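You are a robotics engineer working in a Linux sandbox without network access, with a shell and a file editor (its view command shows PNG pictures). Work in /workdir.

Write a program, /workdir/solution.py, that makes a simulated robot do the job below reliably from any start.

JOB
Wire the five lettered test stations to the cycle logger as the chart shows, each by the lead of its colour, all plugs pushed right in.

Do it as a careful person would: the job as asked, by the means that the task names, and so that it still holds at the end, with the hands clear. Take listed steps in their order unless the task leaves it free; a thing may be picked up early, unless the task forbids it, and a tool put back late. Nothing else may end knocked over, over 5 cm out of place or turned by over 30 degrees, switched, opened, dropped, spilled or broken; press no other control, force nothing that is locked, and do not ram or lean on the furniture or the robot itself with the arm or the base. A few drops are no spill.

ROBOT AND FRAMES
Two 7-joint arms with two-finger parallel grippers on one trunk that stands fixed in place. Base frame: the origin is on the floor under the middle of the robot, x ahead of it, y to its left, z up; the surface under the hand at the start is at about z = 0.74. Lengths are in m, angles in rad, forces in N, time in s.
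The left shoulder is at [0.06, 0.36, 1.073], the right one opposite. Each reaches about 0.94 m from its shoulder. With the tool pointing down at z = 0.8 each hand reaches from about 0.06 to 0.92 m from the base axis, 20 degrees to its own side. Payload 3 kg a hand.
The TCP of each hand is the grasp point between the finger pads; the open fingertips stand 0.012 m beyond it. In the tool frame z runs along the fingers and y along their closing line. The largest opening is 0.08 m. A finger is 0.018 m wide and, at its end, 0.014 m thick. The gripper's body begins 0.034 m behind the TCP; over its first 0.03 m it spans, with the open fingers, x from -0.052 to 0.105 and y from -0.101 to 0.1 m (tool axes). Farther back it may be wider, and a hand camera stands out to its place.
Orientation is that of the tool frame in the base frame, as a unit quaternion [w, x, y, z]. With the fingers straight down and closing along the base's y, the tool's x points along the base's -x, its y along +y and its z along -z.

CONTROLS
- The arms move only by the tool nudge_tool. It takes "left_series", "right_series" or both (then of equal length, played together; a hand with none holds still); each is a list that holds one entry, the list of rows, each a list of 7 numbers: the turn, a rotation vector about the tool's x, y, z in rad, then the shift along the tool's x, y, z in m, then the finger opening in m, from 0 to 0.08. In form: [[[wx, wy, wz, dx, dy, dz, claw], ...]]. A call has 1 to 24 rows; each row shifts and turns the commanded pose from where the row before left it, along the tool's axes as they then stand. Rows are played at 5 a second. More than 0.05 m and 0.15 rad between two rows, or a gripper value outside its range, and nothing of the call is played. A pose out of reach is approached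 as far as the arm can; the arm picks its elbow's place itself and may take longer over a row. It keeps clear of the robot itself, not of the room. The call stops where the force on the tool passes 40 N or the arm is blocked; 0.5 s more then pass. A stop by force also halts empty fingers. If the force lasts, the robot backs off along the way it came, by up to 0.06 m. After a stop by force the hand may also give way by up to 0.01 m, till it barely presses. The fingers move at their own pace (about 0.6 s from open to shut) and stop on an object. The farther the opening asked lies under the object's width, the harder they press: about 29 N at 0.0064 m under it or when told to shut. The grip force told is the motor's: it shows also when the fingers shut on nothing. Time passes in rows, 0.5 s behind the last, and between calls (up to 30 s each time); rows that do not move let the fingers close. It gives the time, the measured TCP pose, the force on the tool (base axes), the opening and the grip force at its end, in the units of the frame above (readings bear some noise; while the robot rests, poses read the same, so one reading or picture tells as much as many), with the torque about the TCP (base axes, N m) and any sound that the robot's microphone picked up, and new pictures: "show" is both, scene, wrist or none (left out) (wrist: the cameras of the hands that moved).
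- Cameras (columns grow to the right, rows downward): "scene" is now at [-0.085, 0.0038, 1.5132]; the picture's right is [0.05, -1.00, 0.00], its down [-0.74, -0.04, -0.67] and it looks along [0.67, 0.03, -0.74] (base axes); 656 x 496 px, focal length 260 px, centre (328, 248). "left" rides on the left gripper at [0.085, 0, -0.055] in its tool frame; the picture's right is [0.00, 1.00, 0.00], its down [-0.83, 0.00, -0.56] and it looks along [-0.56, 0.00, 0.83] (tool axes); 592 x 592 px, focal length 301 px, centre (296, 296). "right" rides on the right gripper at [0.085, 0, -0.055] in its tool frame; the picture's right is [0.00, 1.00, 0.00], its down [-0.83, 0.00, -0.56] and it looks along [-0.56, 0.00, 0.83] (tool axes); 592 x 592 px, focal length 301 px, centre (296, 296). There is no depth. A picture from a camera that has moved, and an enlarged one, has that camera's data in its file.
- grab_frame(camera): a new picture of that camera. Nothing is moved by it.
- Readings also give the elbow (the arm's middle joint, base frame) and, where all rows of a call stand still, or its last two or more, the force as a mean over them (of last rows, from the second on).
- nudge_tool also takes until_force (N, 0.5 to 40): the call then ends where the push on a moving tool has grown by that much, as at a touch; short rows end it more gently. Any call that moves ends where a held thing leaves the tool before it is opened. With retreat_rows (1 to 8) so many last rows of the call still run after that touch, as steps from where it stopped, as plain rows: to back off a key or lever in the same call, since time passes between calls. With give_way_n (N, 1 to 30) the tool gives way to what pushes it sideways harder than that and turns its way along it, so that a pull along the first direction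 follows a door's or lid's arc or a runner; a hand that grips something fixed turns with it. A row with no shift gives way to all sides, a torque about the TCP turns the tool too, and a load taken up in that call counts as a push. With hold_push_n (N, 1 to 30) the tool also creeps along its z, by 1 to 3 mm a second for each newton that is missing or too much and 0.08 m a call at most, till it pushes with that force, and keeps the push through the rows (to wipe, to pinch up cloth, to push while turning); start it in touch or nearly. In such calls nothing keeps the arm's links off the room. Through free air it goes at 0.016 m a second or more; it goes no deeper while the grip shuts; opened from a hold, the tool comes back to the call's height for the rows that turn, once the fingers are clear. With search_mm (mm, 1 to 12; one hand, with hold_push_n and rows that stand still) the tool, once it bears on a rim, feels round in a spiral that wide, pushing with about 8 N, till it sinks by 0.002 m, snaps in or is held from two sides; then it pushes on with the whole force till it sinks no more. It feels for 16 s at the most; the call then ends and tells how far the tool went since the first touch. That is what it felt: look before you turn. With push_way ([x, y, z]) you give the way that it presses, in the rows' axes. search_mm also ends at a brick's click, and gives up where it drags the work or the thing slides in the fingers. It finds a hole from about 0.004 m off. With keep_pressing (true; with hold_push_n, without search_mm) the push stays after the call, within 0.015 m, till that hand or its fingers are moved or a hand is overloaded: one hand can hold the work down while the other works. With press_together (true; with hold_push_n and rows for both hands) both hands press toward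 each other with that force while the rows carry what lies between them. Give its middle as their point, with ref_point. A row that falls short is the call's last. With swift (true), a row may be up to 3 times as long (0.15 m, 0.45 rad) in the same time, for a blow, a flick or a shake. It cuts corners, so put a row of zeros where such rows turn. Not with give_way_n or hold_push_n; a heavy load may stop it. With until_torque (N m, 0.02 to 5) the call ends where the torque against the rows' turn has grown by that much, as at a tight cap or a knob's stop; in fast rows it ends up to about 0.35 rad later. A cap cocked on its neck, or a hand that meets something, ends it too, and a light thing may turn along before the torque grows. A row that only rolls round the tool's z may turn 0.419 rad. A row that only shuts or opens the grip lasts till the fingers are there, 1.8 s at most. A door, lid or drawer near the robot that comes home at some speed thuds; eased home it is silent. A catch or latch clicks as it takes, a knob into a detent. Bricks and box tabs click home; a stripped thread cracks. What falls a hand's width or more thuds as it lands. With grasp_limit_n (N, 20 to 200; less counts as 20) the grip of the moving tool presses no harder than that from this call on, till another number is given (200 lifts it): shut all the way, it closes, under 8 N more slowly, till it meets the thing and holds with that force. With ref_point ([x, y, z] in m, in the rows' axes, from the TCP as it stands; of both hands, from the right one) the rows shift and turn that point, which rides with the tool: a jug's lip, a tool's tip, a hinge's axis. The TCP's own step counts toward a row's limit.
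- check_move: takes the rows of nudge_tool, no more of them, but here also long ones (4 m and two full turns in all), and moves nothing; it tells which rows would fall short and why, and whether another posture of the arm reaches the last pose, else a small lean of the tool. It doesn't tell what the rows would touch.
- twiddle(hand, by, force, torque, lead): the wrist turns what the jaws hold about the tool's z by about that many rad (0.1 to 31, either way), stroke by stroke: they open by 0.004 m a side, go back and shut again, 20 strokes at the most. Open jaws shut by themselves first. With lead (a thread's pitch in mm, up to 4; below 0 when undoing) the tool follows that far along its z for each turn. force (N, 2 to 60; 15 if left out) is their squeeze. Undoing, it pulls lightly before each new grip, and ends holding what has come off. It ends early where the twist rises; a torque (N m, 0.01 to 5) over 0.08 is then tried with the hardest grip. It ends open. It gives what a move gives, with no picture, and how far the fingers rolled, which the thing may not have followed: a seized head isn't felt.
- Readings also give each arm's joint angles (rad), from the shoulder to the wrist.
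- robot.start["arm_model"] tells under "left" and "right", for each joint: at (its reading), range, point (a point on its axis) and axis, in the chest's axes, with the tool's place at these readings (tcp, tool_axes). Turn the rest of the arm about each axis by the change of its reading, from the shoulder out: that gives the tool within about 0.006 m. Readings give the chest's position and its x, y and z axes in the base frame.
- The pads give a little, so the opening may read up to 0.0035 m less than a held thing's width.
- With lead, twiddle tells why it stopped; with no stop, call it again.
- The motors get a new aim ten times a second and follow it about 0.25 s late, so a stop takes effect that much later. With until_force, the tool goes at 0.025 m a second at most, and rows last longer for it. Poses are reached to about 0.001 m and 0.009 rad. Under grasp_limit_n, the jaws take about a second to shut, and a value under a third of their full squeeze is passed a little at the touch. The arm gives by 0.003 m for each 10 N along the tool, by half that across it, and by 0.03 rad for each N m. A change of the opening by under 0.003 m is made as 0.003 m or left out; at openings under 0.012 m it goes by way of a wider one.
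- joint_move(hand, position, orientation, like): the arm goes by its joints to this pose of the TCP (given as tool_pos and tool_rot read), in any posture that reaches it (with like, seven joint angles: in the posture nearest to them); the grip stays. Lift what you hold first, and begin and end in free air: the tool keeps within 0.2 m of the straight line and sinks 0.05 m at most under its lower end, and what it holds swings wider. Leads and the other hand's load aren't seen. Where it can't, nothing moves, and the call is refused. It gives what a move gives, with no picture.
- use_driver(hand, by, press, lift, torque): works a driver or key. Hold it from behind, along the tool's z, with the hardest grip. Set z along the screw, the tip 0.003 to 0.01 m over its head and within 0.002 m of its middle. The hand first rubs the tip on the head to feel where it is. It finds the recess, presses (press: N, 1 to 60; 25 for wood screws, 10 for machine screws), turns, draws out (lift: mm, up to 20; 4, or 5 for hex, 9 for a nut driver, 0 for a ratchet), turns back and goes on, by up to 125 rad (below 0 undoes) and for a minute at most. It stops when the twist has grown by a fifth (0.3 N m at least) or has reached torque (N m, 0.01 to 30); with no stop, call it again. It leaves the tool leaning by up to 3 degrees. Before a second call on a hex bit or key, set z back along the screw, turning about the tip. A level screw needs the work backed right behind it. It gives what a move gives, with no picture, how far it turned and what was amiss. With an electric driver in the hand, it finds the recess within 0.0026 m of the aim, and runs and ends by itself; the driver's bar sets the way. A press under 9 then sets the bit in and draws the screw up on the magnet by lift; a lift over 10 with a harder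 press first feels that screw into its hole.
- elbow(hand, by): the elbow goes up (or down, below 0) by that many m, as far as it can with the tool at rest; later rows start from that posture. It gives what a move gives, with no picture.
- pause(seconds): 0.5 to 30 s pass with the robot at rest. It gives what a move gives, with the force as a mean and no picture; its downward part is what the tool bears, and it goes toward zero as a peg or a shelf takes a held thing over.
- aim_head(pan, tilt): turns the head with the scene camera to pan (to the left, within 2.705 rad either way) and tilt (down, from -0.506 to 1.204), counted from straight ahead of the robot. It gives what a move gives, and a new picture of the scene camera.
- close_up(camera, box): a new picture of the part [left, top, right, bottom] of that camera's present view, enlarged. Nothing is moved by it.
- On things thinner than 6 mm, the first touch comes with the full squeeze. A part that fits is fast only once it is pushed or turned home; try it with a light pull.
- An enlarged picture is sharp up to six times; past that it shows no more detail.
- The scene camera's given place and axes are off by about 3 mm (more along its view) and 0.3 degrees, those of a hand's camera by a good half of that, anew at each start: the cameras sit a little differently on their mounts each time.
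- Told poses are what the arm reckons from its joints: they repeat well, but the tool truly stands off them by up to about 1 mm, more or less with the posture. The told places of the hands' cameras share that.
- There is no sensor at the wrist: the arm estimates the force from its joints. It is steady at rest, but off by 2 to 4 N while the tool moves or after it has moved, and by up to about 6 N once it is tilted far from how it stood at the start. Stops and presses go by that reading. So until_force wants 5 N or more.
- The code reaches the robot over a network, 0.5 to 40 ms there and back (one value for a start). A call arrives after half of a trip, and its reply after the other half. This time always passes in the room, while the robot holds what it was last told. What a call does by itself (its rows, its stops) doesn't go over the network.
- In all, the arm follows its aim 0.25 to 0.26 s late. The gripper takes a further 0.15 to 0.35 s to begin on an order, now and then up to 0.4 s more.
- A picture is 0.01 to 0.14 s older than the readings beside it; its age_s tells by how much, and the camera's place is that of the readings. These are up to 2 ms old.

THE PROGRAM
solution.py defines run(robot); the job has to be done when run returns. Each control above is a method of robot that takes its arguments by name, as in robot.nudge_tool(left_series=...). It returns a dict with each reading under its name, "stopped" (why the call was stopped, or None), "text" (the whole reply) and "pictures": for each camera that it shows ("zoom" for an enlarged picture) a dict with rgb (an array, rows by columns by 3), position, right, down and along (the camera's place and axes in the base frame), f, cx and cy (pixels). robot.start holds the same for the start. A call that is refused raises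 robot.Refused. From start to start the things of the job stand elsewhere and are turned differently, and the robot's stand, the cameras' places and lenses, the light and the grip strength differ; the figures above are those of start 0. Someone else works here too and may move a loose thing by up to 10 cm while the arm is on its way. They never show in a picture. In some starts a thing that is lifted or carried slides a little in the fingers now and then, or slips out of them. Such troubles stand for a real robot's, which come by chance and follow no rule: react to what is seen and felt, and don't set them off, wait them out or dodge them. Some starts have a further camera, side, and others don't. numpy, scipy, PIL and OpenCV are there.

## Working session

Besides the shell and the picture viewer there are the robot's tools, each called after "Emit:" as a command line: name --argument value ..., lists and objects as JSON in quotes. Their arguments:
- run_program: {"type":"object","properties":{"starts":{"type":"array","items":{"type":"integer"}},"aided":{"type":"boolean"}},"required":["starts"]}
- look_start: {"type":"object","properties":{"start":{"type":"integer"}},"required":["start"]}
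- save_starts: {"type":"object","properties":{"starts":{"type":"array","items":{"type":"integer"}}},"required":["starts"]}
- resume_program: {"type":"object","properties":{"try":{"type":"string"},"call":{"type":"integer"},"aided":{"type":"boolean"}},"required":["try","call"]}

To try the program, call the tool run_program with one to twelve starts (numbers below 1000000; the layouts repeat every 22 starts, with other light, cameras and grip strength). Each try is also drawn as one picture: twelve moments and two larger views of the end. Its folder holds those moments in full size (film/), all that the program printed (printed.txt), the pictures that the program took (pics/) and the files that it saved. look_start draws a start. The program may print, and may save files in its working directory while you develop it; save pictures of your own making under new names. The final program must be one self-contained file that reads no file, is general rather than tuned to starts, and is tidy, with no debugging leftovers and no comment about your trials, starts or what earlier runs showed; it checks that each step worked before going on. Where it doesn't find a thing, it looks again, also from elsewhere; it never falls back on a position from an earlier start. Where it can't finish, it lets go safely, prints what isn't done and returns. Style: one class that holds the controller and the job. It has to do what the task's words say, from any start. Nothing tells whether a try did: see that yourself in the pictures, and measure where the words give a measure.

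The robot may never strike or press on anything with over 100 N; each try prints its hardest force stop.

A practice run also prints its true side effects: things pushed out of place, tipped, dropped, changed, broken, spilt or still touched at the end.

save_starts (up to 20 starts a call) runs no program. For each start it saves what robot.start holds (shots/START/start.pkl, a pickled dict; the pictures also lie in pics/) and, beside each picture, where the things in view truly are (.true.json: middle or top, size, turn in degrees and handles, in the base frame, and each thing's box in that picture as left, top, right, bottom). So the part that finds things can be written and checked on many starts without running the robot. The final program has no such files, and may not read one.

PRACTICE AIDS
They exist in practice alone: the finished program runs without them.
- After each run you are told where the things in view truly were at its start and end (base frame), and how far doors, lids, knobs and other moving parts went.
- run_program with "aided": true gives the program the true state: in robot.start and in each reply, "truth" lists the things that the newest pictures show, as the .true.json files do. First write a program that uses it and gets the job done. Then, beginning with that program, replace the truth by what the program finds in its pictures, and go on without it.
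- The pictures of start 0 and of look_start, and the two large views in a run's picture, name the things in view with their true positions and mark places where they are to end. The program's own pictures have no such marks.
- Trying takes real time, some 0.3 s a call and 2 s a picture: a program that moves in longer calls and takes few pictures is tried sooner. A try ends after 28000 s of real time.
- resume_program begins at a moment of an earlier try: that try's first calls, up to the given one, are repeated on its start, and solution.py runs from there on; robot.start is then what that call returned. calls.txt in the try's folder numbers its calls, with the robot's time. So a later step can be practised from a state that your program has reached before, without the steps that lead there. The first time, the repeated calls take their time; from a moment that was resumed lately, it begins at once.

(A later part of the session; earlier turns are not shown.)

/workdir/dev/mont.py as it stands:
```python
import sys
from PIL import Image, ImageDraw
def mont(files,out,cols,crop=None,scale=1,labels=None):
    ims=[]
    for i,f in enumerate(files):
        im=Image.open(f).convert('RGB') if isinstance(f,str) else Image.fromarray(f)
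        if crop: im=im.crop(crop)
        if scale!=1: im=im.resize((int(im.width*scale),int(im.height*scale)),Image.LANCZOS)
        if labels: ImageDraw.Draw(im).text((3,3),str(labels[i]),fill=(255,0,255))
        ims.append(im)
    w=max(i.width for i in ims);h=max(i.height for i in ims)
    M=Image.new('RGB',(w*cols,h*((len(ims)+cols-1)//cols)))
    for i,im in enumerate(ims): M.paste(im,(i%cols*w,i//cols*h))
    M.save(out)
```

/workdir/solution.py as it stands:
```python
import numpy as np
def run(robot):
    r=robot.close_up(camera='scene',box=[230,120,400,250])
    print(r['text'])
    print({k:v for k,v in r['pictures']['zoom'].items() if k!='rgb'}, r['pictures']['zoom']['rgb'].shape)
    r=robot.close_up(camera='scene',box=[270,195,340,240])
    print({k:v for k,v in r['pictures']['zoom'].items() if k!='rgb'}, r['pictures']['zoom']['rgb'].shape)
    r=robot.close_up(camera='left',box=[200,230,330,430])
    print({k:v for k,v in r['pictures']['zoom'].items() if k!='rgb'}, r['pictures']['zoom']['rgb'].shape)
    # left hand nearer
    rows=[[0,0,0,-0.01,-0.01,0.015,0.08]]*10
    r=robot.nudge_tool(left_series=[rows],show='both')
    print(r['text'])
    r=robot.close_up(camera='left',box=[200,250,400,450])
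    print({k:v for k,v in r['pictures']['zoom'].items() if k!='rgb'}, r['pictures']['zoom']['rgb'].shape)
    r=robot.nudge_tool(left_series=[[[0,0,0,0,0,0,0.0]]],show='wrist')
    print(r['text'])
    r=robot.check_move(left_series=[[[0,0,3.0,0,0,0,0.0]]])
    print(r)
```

```bash
cd /workdir; ls -R runs/003_start0; cat runs/003_start0/calls.txt; cut -c1-600 runs/003_start0/printed.txt
```

```text
runs/003_start0:
calls.txt
film
film.png
pics
printed.txt
solution.py

runs/003_start0/film:
00_0s.png
01_0s.png
02_0s.png
03_3s.png
04_3s.png
05_3s.png
06_3s.png
07_3s.png
08_3s.png
09_4s.png
10_4s.png
11_4s.png

runs/003_start0/pics:
000_left.json
000_left.png
000_right.json
000_right.png
000_scene.json
000_scene.png
001_zoom.json
001_zoom.png
002_zoom.json
002_zoom.png
003_zoom.json
003_zoom.png
004_left.json
004_left.png
004_scene.json
004_scene.png
005_zoom.json
005_zoom.png
006_left.json
006_left.png
1 0.1 s close_up
2 0.1 s close_up
3 0.2 s close_up
4 2.9 s nudge_tool
5 2.9 s close_up
6 4.3 s nudge_tool
7 4.3 s check_move
3.82 times; it has an f, cx and cy of its own
{'position': array([-0.085 ,  0.0038,  1.5132]), 'right': array([ 0.0489, -0.9988,  0.    ]), 'down': array([-0.7393, -0.0362, -0.6725]), 'along': array([ 0.6716,  0.0329, -0.7401]), 'f': 994.0, 'cx': 377.6, 'cy': 488.4, 'age_s': 0.043} (496, 656, 3)
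{'position': array([-0.085 ,  0.0038,  1.5132]), 'right': array([ 0.0489, -0.9988,  0.    ]), 'down': array([-0.7393, -0.0362, -0.6725]), 'along': array([ 0.6717,  0.0329, -0.7401]), 'f': 2441.4, 'cx': 543.5, 'cy': 533.8, 'age_s': 0.036} (496, 656, 3)
{'position': array([0.4414, 0.3449, 1.0893]), 'right': array([-1.2e-03,  1.0e+00,  8.0e-04]), 'down': array([8.265e-01, 6.000e-04, 5.629e-01]), 'along': array([ 0.5629,  0.0013, -0.8266]), 'f': 891.6, 'cx': 387.8, 'cy': 195.4, 'age_s': 0.038} (592, 592, 3)
clock: 2.9
left_tool_pos: [0.6272, 0.2437, 0.8853]
left_tool_rot: [0.0, 0.0, 1.0, 0.0]
left_wrist_force: [-0.1, 0.7, 0.4]
left_wrist_torque: [-0.01, 0.0, 0.06]
left_finger_gap: 0.0801
left_finger_force: 0.0
left_joint angles: [0.119, 0.354, 0.086, 2.114, -0.047, 0.675, 0.236]
left_elbow: [0.2448, 0.331, 1.3412]
right_tool_pos: [0.6676, -0.1941, 1.0568]
right_tool_rot: [0.0, 0.0, 1.0, 0.0]
right_wrist_force: [-0.2, 1.1, 2.4]
right_wrist_torque: [-0.12, -0.06, 0.02]
right_finger_gap: 0.0801
right_finger_force: 0.0
right_joint angles: [0.197, 0.258, 0.077, 1.766, -0.023, 1.117, 0.281]
right_elbow: [0.216, -0.3217, 1.358]
left joints allow a turn about the tool's z of: [4.538, -2.443]
chest position: [0.0001, 0.0003, 1.0729]
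chest axes: [[1.0, -0.0001, -0.0001], [0.0001, 1.0, 0.0], [0.0001, 0.0, 1.0]]
head pan, tilt: [0.049, 0.833]
{'position': array([0.5417, 0.2444, 0.9397]), 'right': array([-1.3e-03,  1.0e+00,  8.0e-04]), 'down': array([8.270e-01, 5.000e-04, 5.623e-01]), 'along': array([ 0.5623,  0.0014, -0.827 ]), 'f': 891.6, 'cx': 284.2, 'cy': 136.2, 'age_s': 0.027} (592, 592, 3)
clock: 4.3
left_tool_pos: [0.627, 0.2441, 0.8853]
left_tool_rot: [0.0, -0.001, 1.0, 0.0]
left_wrist_force: [-0.3, 0.5, 0.2]
left_mean force: [-0.3, 0.38, 0.38]
left_wrist_torque: [0.02, -0.03, 0.07]
left_finger_gap: 0.0
left_finger_force: 22.9
left_joint angles: [0.117, 0.354, 0.086, 2.115, -0.047, 0.674, 0.236]
left_elbow: [0.2448, 0.331, 1.3412]
right_tool_pos: [0.6674, -0.194, 1.0568]
right_tool_rot: [0.0, 0.0, 1.0, 0.0]
right_wrist_force: [-0.2, 1.1, 2.4]
right_mean force: [-0.29, 1.09, 2.4]
right_wrist_torque: [-0.14, -0.06, 0.02]
right_finger_gap: 0.0801
right_finger_force: 0.1
right_joint angles: [0.197, 0.258, 0.077, 1.766, -0.023, 1.117, 0.281]
right_elbow: [0.2158, -0.3221, 1.3571]
left joints allow a turn about the tool's z of: [4.538, -2.443]
chest position: [0.0, 0.0003, 1.0729]
chest axes: [[1.0, 0.0, 0.0], [0.0, 1.0, 0.0], [0.0, 0.0, 1.0]]
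head pan, tilt: [0.049, 0.833]
{'stopped': None, 'text': 'every row is in reach', 'every row is in reach': '', 'truth': [{'name': 'yellow test lead', 'centre': [0.536, 0.291, 0.743], 'corners': [[0.552, 0.353, 0.742], [0.486, 0.322, 0.742], [0.521, 0.224, 0.742], [0.61, 0.262, 0.747]], 'top_z': 0.747}, {'name': 'yellow plug', 'centre': [0.642, 0.316, 0.747], 'size': [0.014, 0.014, 0.058], 'yaw': -89.0, 'tilt': 90, 'foot_top_z': [0.74, 0.754]}, {'name': 'yellow plug', 'centre': [0.637, 0.261, 0.747], 'size': [0.014, 0.014, 0.058], 'yaw': -92.0, 'tilt': 90, 'foot_top_z': [0.74, 0.754]}, {'name': 'red test lead', 'centre': [0.
```

View /workdir/runs/003_start0/film.png

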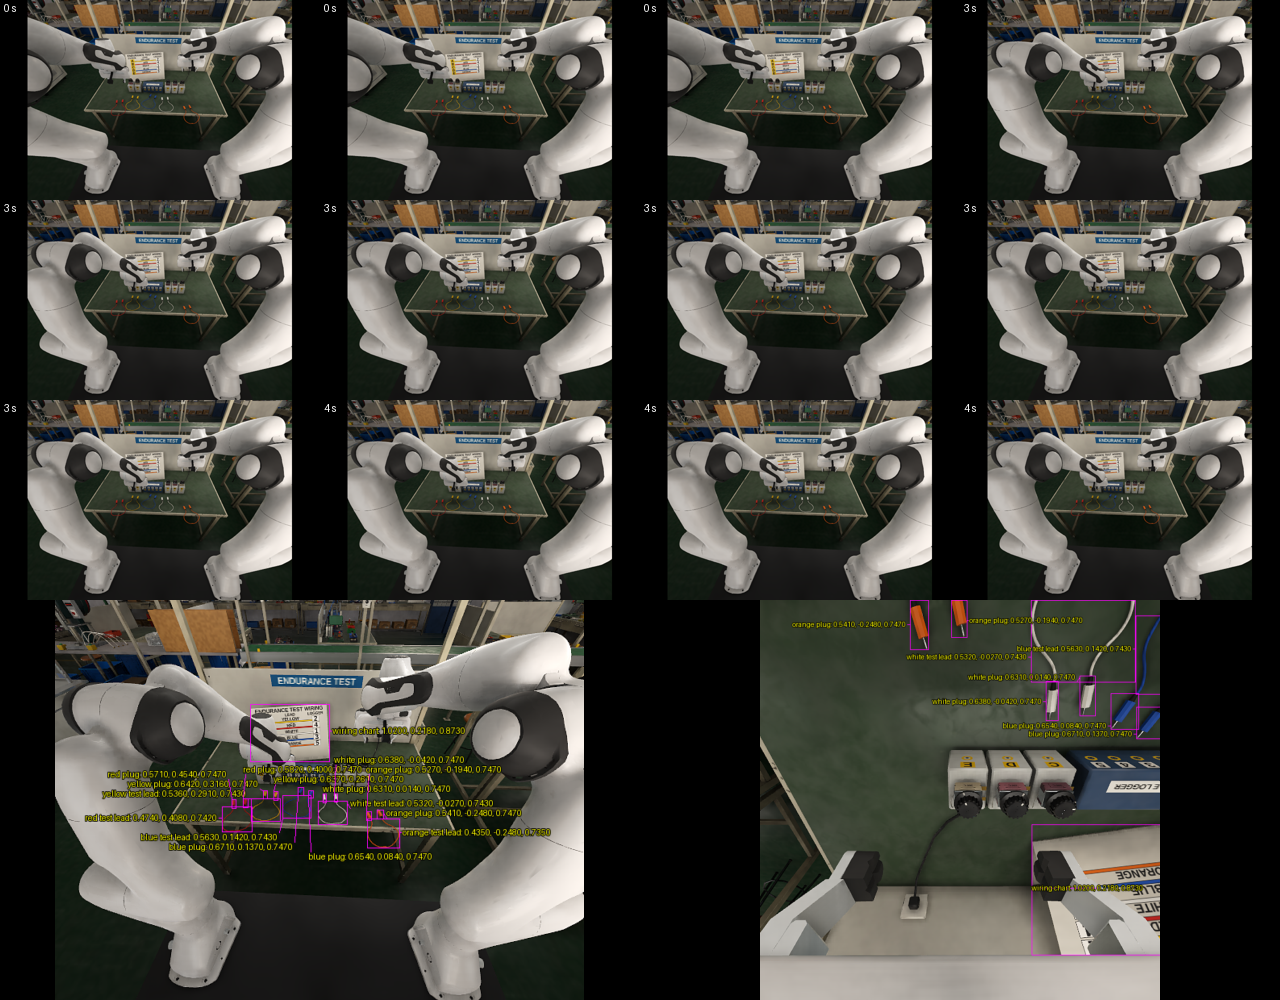

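```bash
cd /workdir/dev; python3 -c "
from mont import *
P='../runs/003_start0/pics/'
mont([P+f for f in ['001_zoom.png','002_zoom.png','003_zoom.png','004_left.png','005_zoom.png','006_left.png']],'m1.png',3)
"
```

```text
(no output)
```

View /workdir/dev/m1.png

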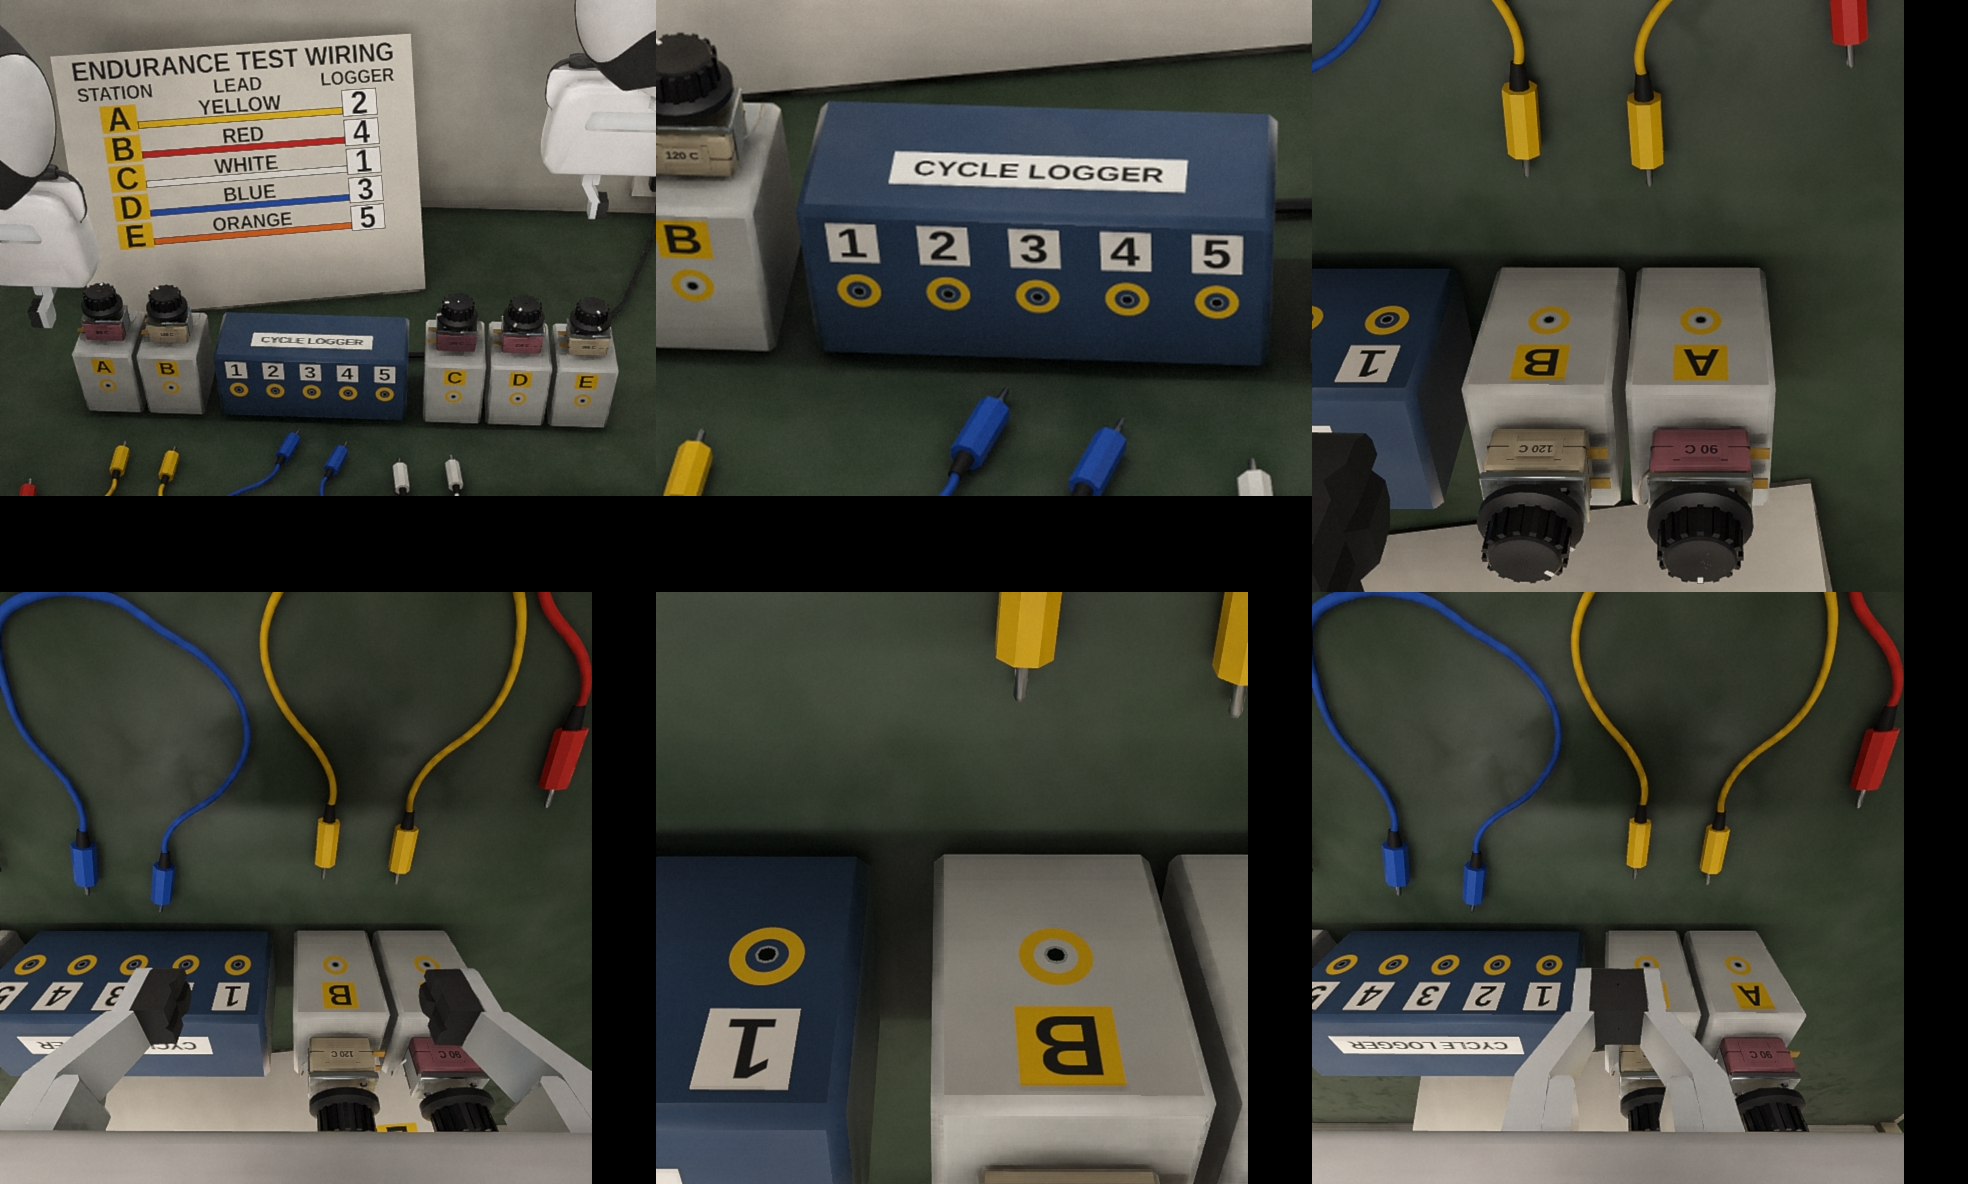

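```bash
cd /workdir/dev; cat > geo.py <<'E'
import json,numpy as np
from PIL import Image
def load(p):
    c=json.load(open(p+'.json'))
    for k in ('position','right','down','along'): c[k]=np.array(c[k])
    c['rgb']=np.array(Image.open(p+'.png').convert('RGB'))
    return c
def ray(c,u,v):
    d=c['along']+(u-c['cx'])/c['f']*c['right']+(v-c['cy'])/c['f']*c['down']
    return d/np.linalg.norm(d)
def tri(obs):
    A=np.zeros((3,3));b=np.zeros(3)
    for c,u,v in obs:
        d=ray(c,u,v);M=np.eye(3)-np.outer(d,d);A+=M;b+=M@c['position']
    return np.linalg.solve(A,b)
def onplane(c,u,v,ax,val):
    d=ray(c,u,v);return c['position']+d*(val-c['position'][ax])/d[ax]
def proj(c,p):
    q=np.asarray(p)-c['position'];z=q@c['along']
    return np.stack([c['cx']+c['f']*(q@c['right'])/z,c['cy']+c['f']*(q@c['down'])/z],-1)
np.set_printoptions(precision=4,suppress=True,linewidth=160)
E
python3 - <<'E'
from geo import *
P='../runs/003_start0/pics/'
z1,z2,z3,z5,l4,l6=[load(P+n) for n in ('001_zoom','002_zoom','003_zoom','005_zoom','004_left','006_left')]
B=tri([(z3,1549-1312,320),(z5,1055-656,954-592)]);print('B',B)
print('B',tri([(z2,692-656,286),(z5,1055-656,954-592)]))
print('1',tri([(z3,1387-1312,320),(z5,767-656,954-592)]))
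print('1',tri([(z2,859-656,291),(z5,767-656,954-592)]))
print('B foot',onplane(z5,945-656,855-592,2,0.74),onplane(z5,1143-656,855-592,2,0.74))
print('1 foot',onplane(z5,660-656,857-592,2,0.74),onplane(z5,858-656,857-592,2,0.74))
x=B[0]
print('B top',onplane(z5,945-656,1095-592,0,x),onplane(z5,1200-656,1095-592,0,x))
print('log top',onplane(z5,660-656,1102-592,0,x))
print('ring',onplane(z5,1019-656,954-592,0,x),onplane(z5,1092-656,954-592,0,x), onplane(z5,1034-656,954-592,0,x),onplane(z5,1077-656,954-592,0,x))
print('hole',onplane(z5,1047-656,954-592,0,x),onplane(z5,1064-656,954-592,0,x))
print('label',onplane(z5,1015-656,1007-592,0,x),onplane(z5,1126-656,1086-592,0,x))
print('label1',onplane(z5,715-656,1008-592,0,x),onplane(z5,789-656,1090-592,0,x))
for n,u in zip('54321',(1341,1394,1445,1497,1549)): print(n,onplane(l6,u-1312,965-592,2,B[2]))
print('A',onplane(z3,1701-1312,320,2,B[2]))
for n,(u,v) in zip('AB12345CDE',[(108,385),(171,388),(239,391),(275,392),(312,393),(348,394),(385,394),(453,397),(518,399),(583,401)]): print(n,onplane(z1,u,v,2,B[2]))
print('knob top B',tri([(z3,1529-1312,560),(z1,163,294)]))
print('knob top A',tri([(z3,1700-1312,560),(z1,99,292)]))
print('thermo front top B',tri([(z3,1488-1312,466),(z2,660-656,142)]))
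print('plug',[onplane(z3,u-1312,v,2,0.747) for u,v in [(1649,186),(1647,165),(1644,95),(1643,73)]])
E
```

```text
B [0.7236 0.2751 0.7783]
B [0.7442 0.2786 0.7585]
1 [0.7254 0.1986 0.7765]
1 [0.7289 0.1975 0.7724]
B foot [0.7235 0.2462 0.74  ] [0.7234 0.3056 0.74  ]
1 foot [0.7243 0.1607 0.74  ] [0.7243 0.2201 0.74  ]
B top [0.7236 0.2458 0.8196] [0.7236 0.3035 0.8196]
log top [0.7236 0.1819 0.8214]
ring [0.7236 0.2656 0.7783] [0.7236 0.2849 0.7783] [0.7236 0.2696 0.7783] [0.7236 0.2809 0.7783]
hole [0.7236 0.273  0.7783] [0.7236 0.2775 0.7783]
label [0.7236 0.2633 0.7954] [0.7236 0.2871 0.8174]
label1 [0.7236 0.1889 0.7957] [0.7236 0.2104 0.8184]
5 [0.7246 0.0358 0.7783]
4 [0.7246 0.0773 0.7783]
3 [0.7245 0.1172 0.7783]
2 [0.7245 0.158  0.7783]
1 [0.7244 0.1987 0.7783]
A [0.7235 0.346  0.7783]
A [0.7213 0.3411 0.7783]
B [0.7198 0.2707 0.7783]
1 [0.7186 0.1953 0.7783]
2 [0.7189 0.1557 0.7783]
3 [0.7193 0.1151 0.7783]
4 [0.7196 0.0756 0.7783]
5 [0.7216 0.0352 0.7783]
C [ 0.7204 -0.039   0.7783]
D [ 0.7206 -0.1097  0.7783]
E [ 0.7209 -0.18    0.7783]
knob top B [0.7702 0.2751 0.8694]
knob top A [0.7728 0.3452 0.8676]
thermo front top B [0.7078 0.2673 0.8724]
plug [array([0.6693, 0.322 , 0.747 ]), array([0.6578, 0.3215, 0.747 ]), array([0.6221, 0.3213, 0.747 ]), array([0.6116, 0.3212, 0.747 ])]
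```

```bash
cd /workdir; cat > dev/base.py <<'E'
import numpy as np
from scipy.spatial.transform import Rotation as Rot
np.set_printoptions(precision=4,suppress=True,linewidth=200)
def frame(yaw,tilt,roll=0):
    down=np.diag([-1.,1,-1])
    return Rot.from_euler('z',yaw).as_matrix()@Rot.from_euler('x',roll).as_matrix()@Rot.from_euler('y',-tilt).as_matrix()@down
class B:
    def __init__(s,robot):
        s.robot=robot; s.r=robot.start; s.grip={'left':s.r['left_finger_gap'] if s.r['left_finger_gap']>0.016 else 0.0,'right':s.r['right_finger_gap'] if s.r['right_finger_gap']>0.016 else 0.0}
        for h in s.grip: s.grip[h]=min(s.grip[h],0.08)
    def pose(s,h):
        w,x,y,z=s.r[h+'_tool_rot']
        return np.array(s.r[h+'_tool_pos']),Rot.from_quat([x,y,z,w]).as_matrix()
    def rows(s,h,p,R,step=0.04,n=None):
        p0,R0=s.pose(h)
        if R is None: R=R0
        w=Rot.from_matrix(R0.T@R).as_rotvec()
        n=n or max(1,int(np.ceil(max(np.linalg.norm(p-p0)/step,np.linalg.norm(w)/0.13))))
        out=[];Rk=R0
        for k in range(n):
            out.append([*(w/n),*(Rk.T@(p-p0)/n),s.grip[h]])
            Rk=Rk@Rot.from_rotvec(w/n).as_matrix()
        return [[float(v) for v in r] for r in out]
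    def nudge(s,h,rows,**kw):
        s.r=s.robot.nudge_tool(**{h+'_series':[rows]},**kw)
        return s.r
    def move(s,h,p,R=None,grip=None,step=0.04,**kw):
        if grip is not None: s.grip[h]=grip
        p=np.array(p,float)
        rows=s.rows(h,p,R,step)
        while rows:
            s.nudge(h,rows[:24],**kw); rows=rows[24:]
            if s.r['stopped']: break
        s.log(h,'move',p)
        return s.r
    def log(s,h,tag,p=None):
        r=s.r
        print(tag,h,r['clock'],'pos',np.array(r[h+'_tool_pos']),'err',None if p is None else (np.array(r[h+'_tool_pos'])-p)*1000,'F',r[h+'_wrist_force'],'T',r[h+'_wrist_torque'],'gap',r[h+'_finger_gap'],r[h+'_finger_force'],'stop',r['stopped'],[l for l in r['text'].split('\n') if not l.startswith(('left','right','chest','head','clock'))])
    def jaw(s,h,g,**kw):
        s.grip[h]=g; s.nudge(h,[[0,0,0,0,0,0,g]],**kw); s.log(h,'jaw')
    def zoom(s,cam,p,half):
        c=s.robot.grab_frame(camera=cam)['pictures'][cam]
        q=np.array(p)-c['position'];z=q@c['along']
        u=c['cx']+c['f']*(q@c['right'])/z;v=c['cy']+c['f']*(q@c['down'])/z
        H,W=c['rgb'].shape[:2]
        u=np.clip(u,half,W-half);v=np.clip(v,half,H-half)
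        r=s.robot.close_up(camera=cam,box=[int(u-half),int(v-half),int(u+half),int(v+half)])
        return r
    def plugs(s,r,col):
        return [t for t in r.get('truth',[]) if t['name']==col+' plug']
E
cat dev/base.py > solution.py; cat >> solution.py <<'E'
def run(robot):
    s=B(robot)
    tilt=np.radians(15)
    # right hand looks from the side
    Rr=frame(np.radians(75),np.radians(20))
    s.move('right',[0.62,0.05,0.93],Rr)
    P=s.plugs(robot.start,'yellow')[0]
    yaw=np.radians(P['yaw']+90); d=np.array([np.cos(yaw),np.sin(yaw),0])
    g=np.array(P['centre'])-0.006*d; g[2]=0.754
    R=frame(yaw,tilt)
    s.move('left',g+[0,0,0.06],R,grip=0.035,show='wrist')
    s.move('left',g+[0,0,0.01],R,show='wrist')
    s.move('left',g,R,until_force=8,show='wrist')
    s.zoom('right',g+[0,0,0.03],110)
    s.jaw('left',0.0,show='wrist')
    s.move('left',g+[0,0,0.031],R,show='wrist')
    r=s.zoom('right',g+[0,0,0.031],50)
    print(s.plugs(r,'yellow'))
    r=s.zoom('left',g+[0,0,0.031],80)
    print(s.plugs(r,'yellow'))
E
```

```text
(no output)
```

Emit:
run_program --starts '[0]' --aided true

```text
start 0: the program ran to its end; ended at 9 s after 12 calls; force stops 0; side effects: lt yellow lead a is still touched; picture: runs/004_start0/film.png
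truly, at the start (base frame, m): yellow test lead middle [0.536, 0.291, 0.743]; yellow plug middle [0.642, 0.316, 0.747], turned -89.0 degrees; yellow plug middle [0.637, 0.261, 0.747], turned -92.0 degrees; red test lead middle [0.474, 0.408, 0.742]; red plug middle [0.571, 0.454, 0.747], turned -78.0 degrees; red plug middle [0.582, 0.4, 0.747], turned -82.0 degrees; white test lead middle [0.532, -0.027, 0.743]; white plug middle [0.631, 0.014, 0.747], turned -83.0 degrees; white plug middle [0.638, -0.042, 0.747], turned -83.0 degrees; blue test lead middle [0.563, 0.142, 0.743]; blue plug middle [0.671, 0.137, 0.747], turned -108.0 degrees; blue plug middle [0.654, 0.084, 0.747], turned -108.0 degrees; orange test lead middle [0.435, -0.248, 0.735]; orange plug middle [0.527, -0.194, 0.747], turned -75.0 degrees; orange plug middle [0.541, -0.248, 0.747], turned -75.0 degrees
truly, at the end (base frame, m): yellow test lead middle [0.537, 0.291, 0.75]; yellow plug middle [0.642, 0.315, 0.777], turned -89.0 degrees; yellow plug middle [0.637, 0.261, 0.747], turned -92.0 degrees; red test lead middle [0.474, 0.408, 0.742]; red plug middle [0.571, 0.454, 0.747], turned -78.0 degrees; red plug middle [0.582, 0.4, 0.747], turned -82.0 degrees; white test lead middle [0.532, -0.027, 0.743]; white plug middle [0.631, 0.014, 0.747], turned -83.0 degrees; white plug middle [0.638, -0.042, 0.747], turned -83.0 degrees; blue test lead middle [0.563, 0.142, 0.743]; blue plug middle [0.671, 0.137, 0.747], turned -108.0 degrees; blue plug middle [0.654, 0.084, 0.747], turned -108.0 degrees; orange test lead middle [0.435, -0.248, 0.735]; orange plug middle [0.527, -0.194, 0.747], turned -75.0 degrees; orange plug middle [0.541, -0.248, 0.747], turned -75.0 degrees; wiring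 chart middle [1.02, 0.218, 0.873], turned -79.0 degrees
move right 2.8 pos [0.6208 0.0497 0.93  ] err [ 0.8 -0.3  0. ] F [-0.3, 1.1, 3.1] T [-0.24, -0.03, 0.01] gap 0.0801 0.0 stop None []
move left 4.8 pos [0.6366 0.3158 0.8136] err [ 0.5991 -0.0953 -0.4   ] F [-1.3, -0.5, 1.8] T [0.14, -0.23, 0.01] gap 0.0347 0.0 stop None []
move left 5.9 pos [0.636  0.3162 0.764 ] err [-0.0009  0.3047  0.    ] F [-0.4, -1.5, 2.3] T [0.16, 0.0, 0.03] gap 0.0347 0.1 stop None []
move left 6.8 pos [0.6357 0.3165 0.7545] err [-0.3009  0.6047  0.5   ] F [-0.3, 0.1, 2.6] T [-0.06, -0.06, -0.04] gap 0.0347 0.1 stop None []
jaw left 8.1 pos [0.6357 0.3165 0.7545] err None F [-0.6, 0.0, 2.6] T [-0.05, -0.07, -0.04] gap 0.0129 28.7 stop None []
move left 8.8 pos [0.6356 0.3157 0.7844] err [-0.4009 -0.1953 -0.6   ] F [-2.8, -1.5, 1.4] T [0.3, -0.28, 0.06] gap 0.0129 28.7 stop None []
[{'name': 'yellow plug', 'centre': [0.642, 0.315, 0.777], 'size': [0.014, 0.014, 0.058], 'yaw': -89.0, 'tilt': 90, 'foot_top_z': [0.77, 0.784]}, {'name': 'yellow plug', 'centre': [0.637, 0.261, 0.747], 'size': [0.014, 0.014, 0.058], 'yaw': -92.0, 'tilt': 90, 'foot_top_z': [0.74, 0.754]}]
[{'name': 'yellow plug', 'centre': [0.642, 0.315, 0.777], 'size': [0.014, 0.014, 0.058], 'yaw': -89.0, 'tilt': 90, 'foot_top_z': [0.77, 0.785]}, {'name': 'yellow plug', 'centre': [0.637, 0.261, 0.747], 'size': [0.014, 0.014, 0.058], 'yaw': -92.0, 'tilt': 90, 'foot_top_z': [0.74, 0.754]}]
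```

```bash
cd /workdir/dev; ls ../runs/004_start0/pics/*.png; python3 -c "
from mont import *
import glob
f=sorted(glob.glob('../runs/004_start0/pics/*.png'))[3:]
mont([f[i] for i in (1,4,5,7,8,11)],'m1.png',3)
"
```

```text
../runs/004_start0/pics/000_left.png
../runs/004_start0/pics/000_right.png
../runs/004_start0/pics/000_scene.png
../runs/004_start0/pics/002_left.png
../runs/004_start0/pics/003_left.png
../runs/004_start0/pics/005_left.png
../runs/004_start0/pics/006_right.png
../runs/004_start0/pics/007_zoom.png
../runs/004_start0/pics/008_left.png
../runs/004_start0/pics/009_left.png
../runs/004_start0/pics/010_right.png
../runs/004_start0/pics/011_zoom.png
../runs/004_start0/pics/012_left.png
../runs/004_start0/pics/013_zoom.pngTraceback (most recent call last):
  File "<string>", line 5, in <module>
    mont([f[i] for i in (1,4,5,7,8,11)],'m1.png',3)
          ~^^^
IndexError: list index out of range
```

View /workdir/dev/m1.png

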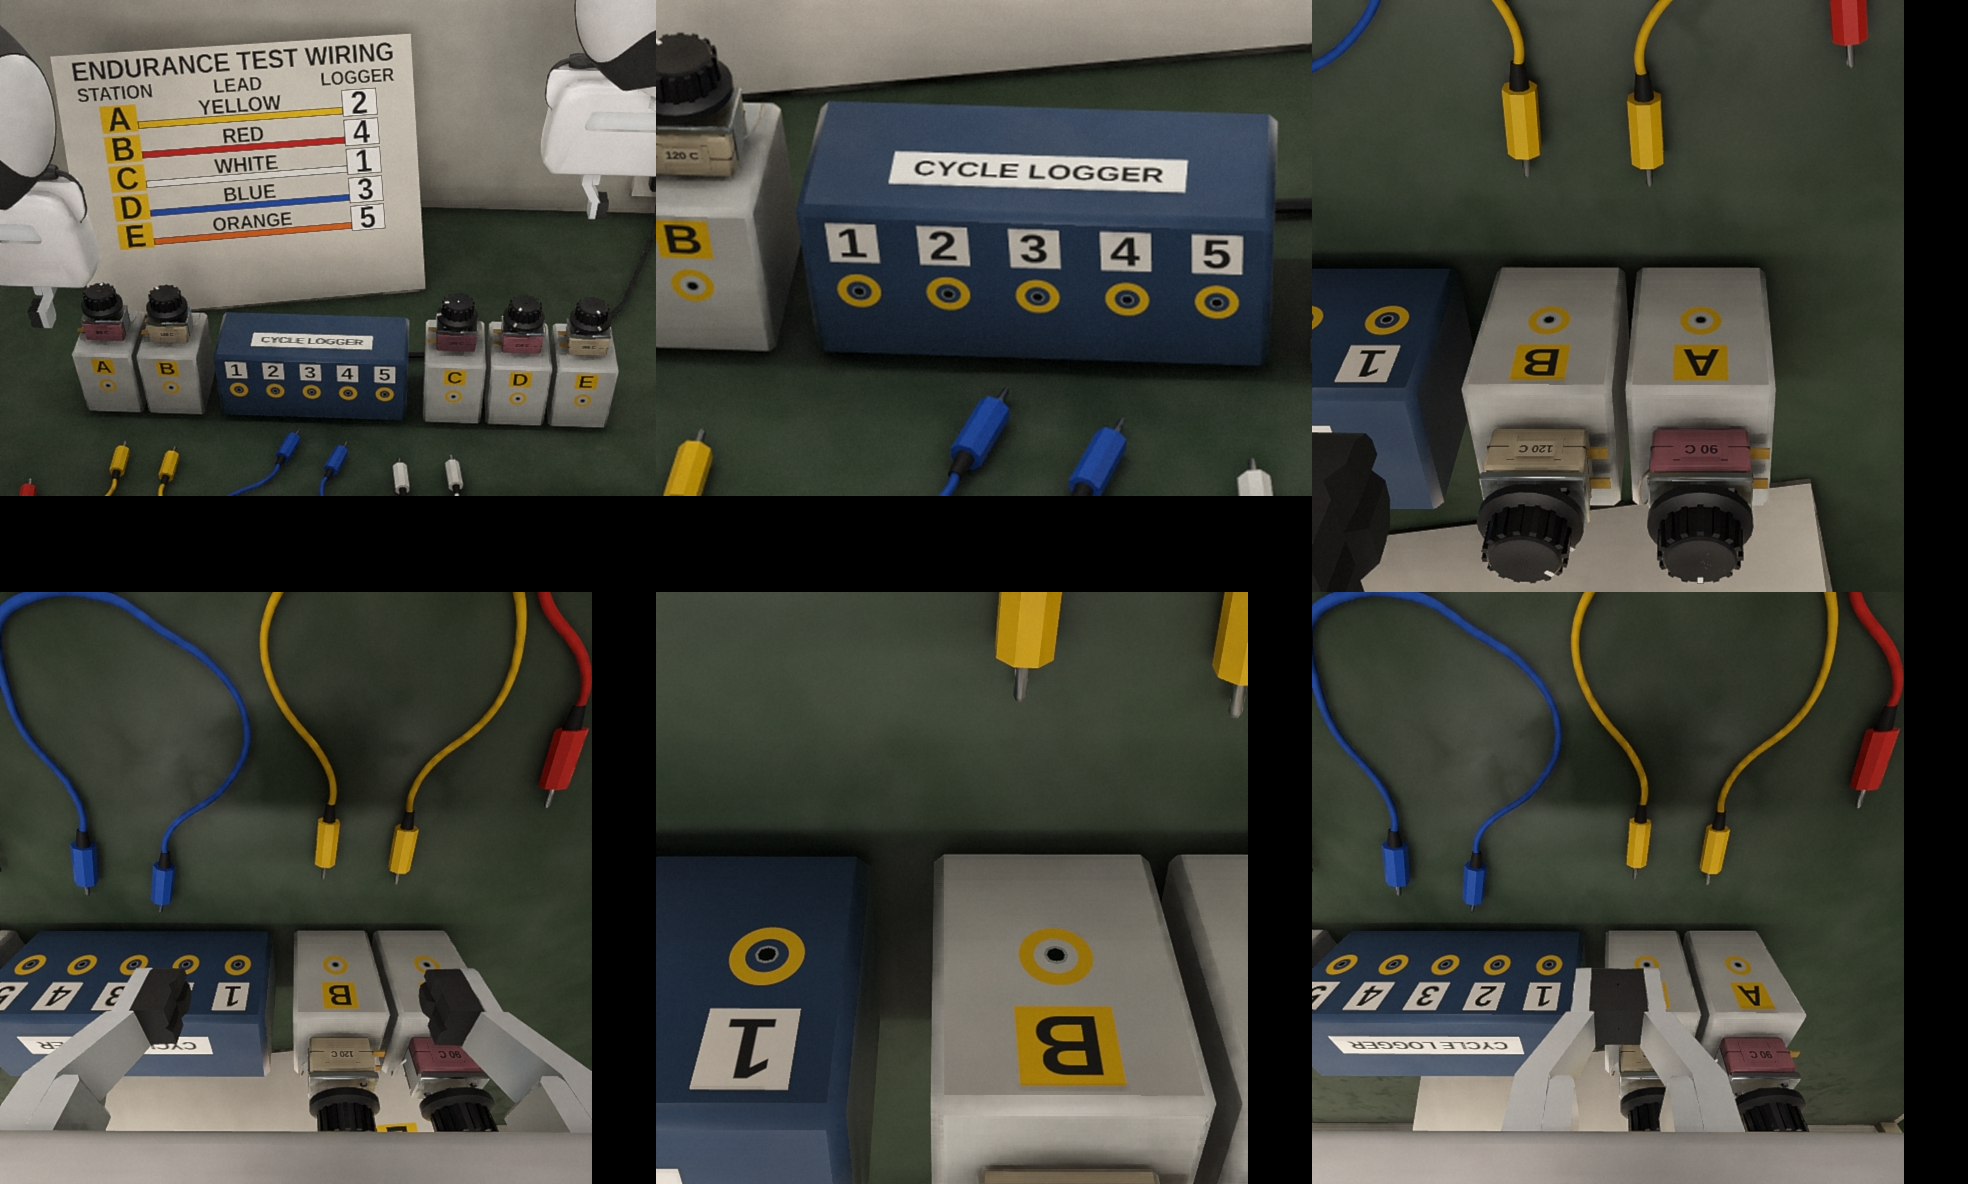

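```bash
cd /workdir/dev; cat > show.py <<'E'
import sys,glob
from mont import *
# show.py run cols scale ids...
run=glob.glob(f'/workdir/runs/{sys.argv[1]}*')[0]
fs=[]
for i in sys.argv[4:]:
    fs+=sorted(glob.glob(f'{run}/pics/{int(i):03d}_*.png'))[:1] if i.isdigit() else sorted(glob.glob(f'{run}/{i}'))
mont(fs,'/workdir/dev/m1.png',int(sys.argv[2]),scale=float(sys.argv[3]),labels=[f.split('/')[-1] for f in fs])
E
python3 show.py 004 3 0.85 2 6 7 9 11 13
```

```text
(no output)
```

View /workdir/dev/m1.png

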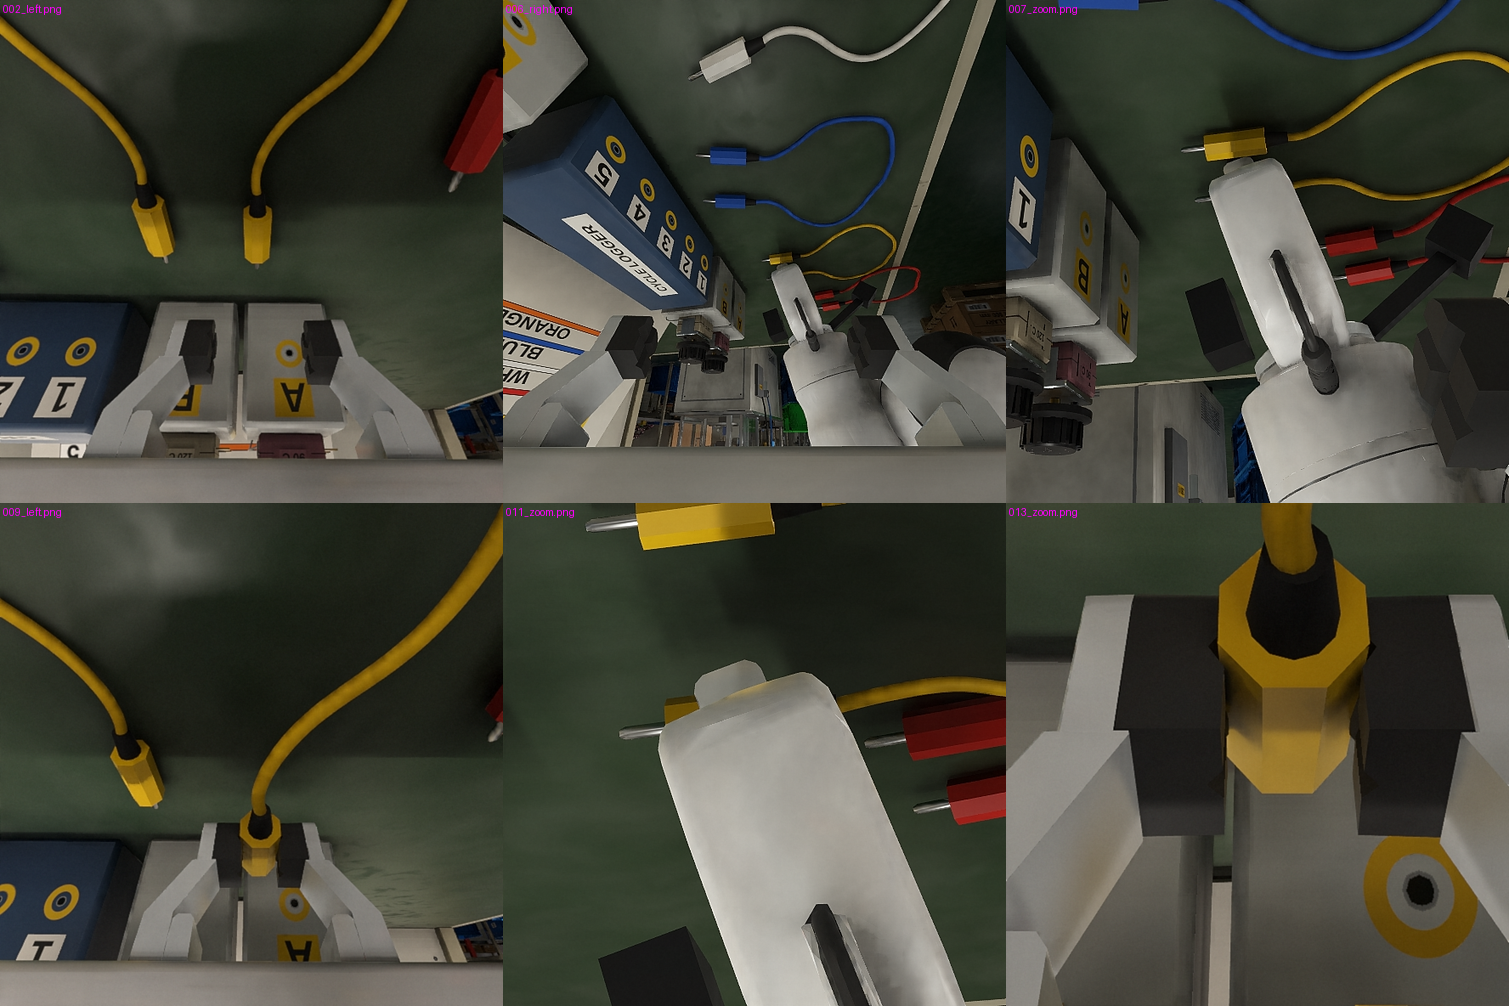

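```bash
cd /workdir/dev; python3 - <<'E'
from geo import *
P='../runs/004_start0/pics/'
z=load(P+'013_zoom'); l2=load(P+'002_left'); l9=load(P+'009_left')
print({k:v for k,v in z.items() if k!='rgb'})
S=tri([(z,488.2,454.5),(l2,289/.85,352/.85)]);print(S)
z3=load('../runs/003_start0/pics/003_zoom')
S=tri([(z,488.2,454.5),(z3,1701-1312,320)]);print(S)
for u,v in [(1218,587),(1366,587),(1262,688),(1318,688),(1257,793),(1313,793)]:
    print(onplane(z,(u-1006)/.85,(v-503)/.85,2,0.784))
E
cat ../runs/004_start0/calls.txt
```

```text
{'position': array([0.5386, 0.3149, 0.8147]), 'right': array([-0.0143,  0.9999, -0.0016]), 'down': array([0.6495, 0.0106, 0.7603]), 'along': array([ 0.7602,  0.0099, -0.6496]), 'f': 1114.5, 'cx': 299.7, 'cy': -188.7, 'age_s': 0.029}
[0.7149 0.3435 0.7819]
[0.7218 0.3454 0.7804]
[0.6015 0.3127 0.784 ]
[0.6013 0.3233 0.784 ]
[0.6208 0.3161 0.784 ]
[0.6207 0.321  0.784 ]
[0.6525 0.3161 0.784 ]
[0.6524 0.3224 0.784 ]
1 2.8 s nudge_tool
2 4.8 s nudge_tool
3 5.9 s nudge_tool
4 6.8 s nudge_tool
5 6.9 s grab_frame
6 6.9 s close_up
7 8.1 s nudge_tool
8 8.8 s nudge_tool
9 8.9 s grab_frame
10 8.9 s close_up
11 9.0 s grab_frame
12 9.0 s close_up
```

```bash
cd /workdir; cat dev/base.py > solution.py; cat >> solution.py <<'E'
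def run(robot):
    s=B(robot)
    tilt=np.radians(15)
    R=frame(0,tilt)
    s.move('right',[0.66,0.13,0.86],frame(np.radians(80),np.radians(25)))
    y,z=0.3416,0.7854
    s.move('left',[0.68,y,z],R)
    s.move('left',[0.686,y,z],R)
    s.zoom('left',[0.70,y,z-0.005],70)
    s.zoom('right',[0.71,y,z-0.005],50)
    for x in np.arange(0.688,0.716,0.002):
        s.nudge('left',[[*[0,0,0],*(R.T@[0.002,0,0]),0.0],[0]*7,[0]*7])
        s.log('left','x')
        if s.r['left_wrist_force'][0]<-28: break
    r=s.zoom('left',[0.72,y,z-0.005],70)
    print(s.plugs(r,'yellow'))
    s.zoom('right',[0.71,y,z-0.005],50)
    s.zoom('right',[0.71,y,z+0.05],100)
    s.jaw('left',0.024)
    s.move('left',[0.70,y,z+0.06],R,show='wrist')
    r=s.zoom('right',[0.71,y,z-0.005],50)
    print(s.plugs(r,'yellow'))
E
```

```text
(no output)
```

Emit:
resume_program --try "004_start0" --call 8 --aided true

```text
start 0: the program ran to its end; ended at 22 s after 23 calls; force stops 0; side effects: none; picture: runs/005_start0/film.png
truly, at the start (base frame, m): yellow test lead middle [0.536, 0.291, 0.743]; yellow plug middle [0.642, 0.316, 0.747], turned -89.0 degrees; yellow plug middle [0.637, 0.261, 0.747], turned -92.0 degrees; red test lead middle [0.474, 0.408, 0.742]; red plug middle [0.571, 0.454, 0.747], turned -78.0 degrees; red plug middle [0.582, 0.4, 0.747], turned -82.0 degrees; white test lead middle [0.532, -0.027, 0.743]; white plug middle [0.631, 0.014, 0.747], turned -83.0 degrees; white plug middle [0.638, -0.042, 0.747], turned -83.0 degrees; blue test lead middle [0.563, 0.142, 0.743]; blue plug middle [0.671, 0.137, 0.747], turned -108.0 degrees; blue plug middle [0.654, 0.084, 0.747], turned -108.0 degrees; orange test lead middle [0.435, -0.248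, 0.735]; orange plug middle [0.527, -0.194, 0.747], turned -75.0 degrees; orange plug middle [0.541, -0.248, 0.747], turned -75.0 degrees
truly, at the end (base frame, m): yellow test lead middle [0.559, 0.313, 0.743]; yellow plug middle [0.688, 0.339, 0.747], turned -87.0 degrees; yellow plug middle [0.637, 0.261, 0.747], turned -95.0 degrees; red test lead middle [0.474, 0.408, 0.742]; red plug middle [0.571, 0.454, 0.747], turned -78.0 degrees; red plug middle [0.582, 0.4, 0.747], turned -82.0 degrees; white test lead middle [0.532, -0.027, 0.743]; white plug middle [0.631, 0.014, 0.747], turned -83.0 degrees; white plug middle [0.638, -0.042, 0.747], turned -83.0 degrees; blue test lead middle [0.563, 0.142, 0.743]; blue plug middle [0.671, 0.137, 0.747], turned -108.0 degrees; blue plug middle [0.654, 0.084, 0.747], turned -108.0 degrees; orange test lead middle [0.435, -0.248, 0.735]; orange plug middle [0.527, -0.194, 0.747], turned -75.0 degrees; orange plug middle [0.541, -0.248, 0.747], turned -75.0 degrees; wiring chart middle [1.02, 0.218, 0.873], turned -79.0 degrees
move right 10.1 pos [0.6595 0.1299 0.8598] err [-0.5 -0.1 -0.2] F [-2.4, 1.7, 2.6] T [-0.2, -0.31, -0.19] gap 0.0801 0.1 stop None []
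move left 11.1 pos [0.6803 0.3411 0.785 ] err [ 0.3 -0.5 -0.4] F [-1.8, -2.2, 1.5] T [0.3, -0.23, 0.15] gap 0.0129 29.3 stop None []
move left 11.8 pos [0.6858 0.3417 0.7855] err [-0.2  0.1  0.1] F [-2.2, -0.9, 0.8] T [0.17, -0.25, 0.04] gap 0.0129 29.4 stop None []
x left 13.2 pos [0.6868 0.3417 0.7855] err None F [-4.5, -0.8, 0.9] T [0.11, -0.21, -0.01] gap 0.0129 28.5 stop None []
x left 14.3 pos [0.6868 0.3417 0.7855] err None F [-10.7, -0.7, 3.1] T [0.12, -0.26, -0.01] gap 0.0129 28.9 stop None []
x left 15.4 pos [0.6868 0.3417 0.7855] err None F [-16.7, -0.7, 4.9] T [0.1, -0.26, -0.02] gap 0.0129 28.9 stop None []
x left 16.6 pos [0.6868 0.3416 0.7855] err None F [-22.6, 0.5, 6.4] T [0.12, -0.27, 0.02] gap 0.0129 28.8 stop None []
x left 17.7 pos [0.6872 0.3415 0.7848] err None F [-27.4, 0.3, 5.9] T [0.14, -0.26, 0.07] gap 0.0129 28.9 stop None []
x left 18.9 pos [0.6874 0.3412 0.7842] err None F [-29.4, 0.6, 5.6] T [0.09, -0.21, 0.08] gap 0.0133 28.8 stop None []
[{'name': 'yellow plug', 'centre': [0.693, 0.341, 0.777], 'size': [0.014, 0.014, 0.058], 'yaw': -90.0, 'tilt': 92, 'foot_top_z': [0.769, 0.785]}, {'name': 'yellow plug', 'centre': [0.637, 0.261, 0.747], 'size': [0.014, 0.014, 0.058], 'yaw': -95.0, 'tilt': 90, 'foot_top_z': [0.74, 0.754]}]
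jaw left 20.7 pos [0.688  0.3411 0.7835] err None F [-0.5, 0.0, 1.3] T [0.02, -0.18, 0.01] gap 0.0241 0.0 stop None []
move left 21.8 pos [0.709  0.3426 0.8484] err [9. 1. 3.] F [0.3, 0.0, 1.9] T [-0.01, 0.03, -0.01] gap 0.0241 0.1 stop None []
[{'name': 'yellow plug', 'centre': [0.688, 0.339, 0.747], 'size': [0.014, 0.014, 0.058], 'yaw': -87.0, 'tilt': 90, 'foot_top_z': [0.74, 0.754]}, {'name': 'yellow plug', 'centre': [0.637, 0.261, 0.747], 'size': [0.014, 0.014, 0.058], 'yaw': -95.0, 'tilt': 90, 'foot_top_z': [0.74, 0.754]}]
```

```bash
cd /workdir/dev; ls ../runs/005_start0/pics/*zoom.png; python3 show.py 005 3 0.8 'pics/*zoom.png'
```

```text
../runs/005_start0/pics/016_zoom.png
../runs/005_start0/pics/018_zoom.png
../runs/005_start0/pics/027_zoom.png
../runs/005_start0/pics/029_zoom.png
../runs/005_start0/pics/031_zoom.png
../runs/005_start0/pics/036_zoom.png
```

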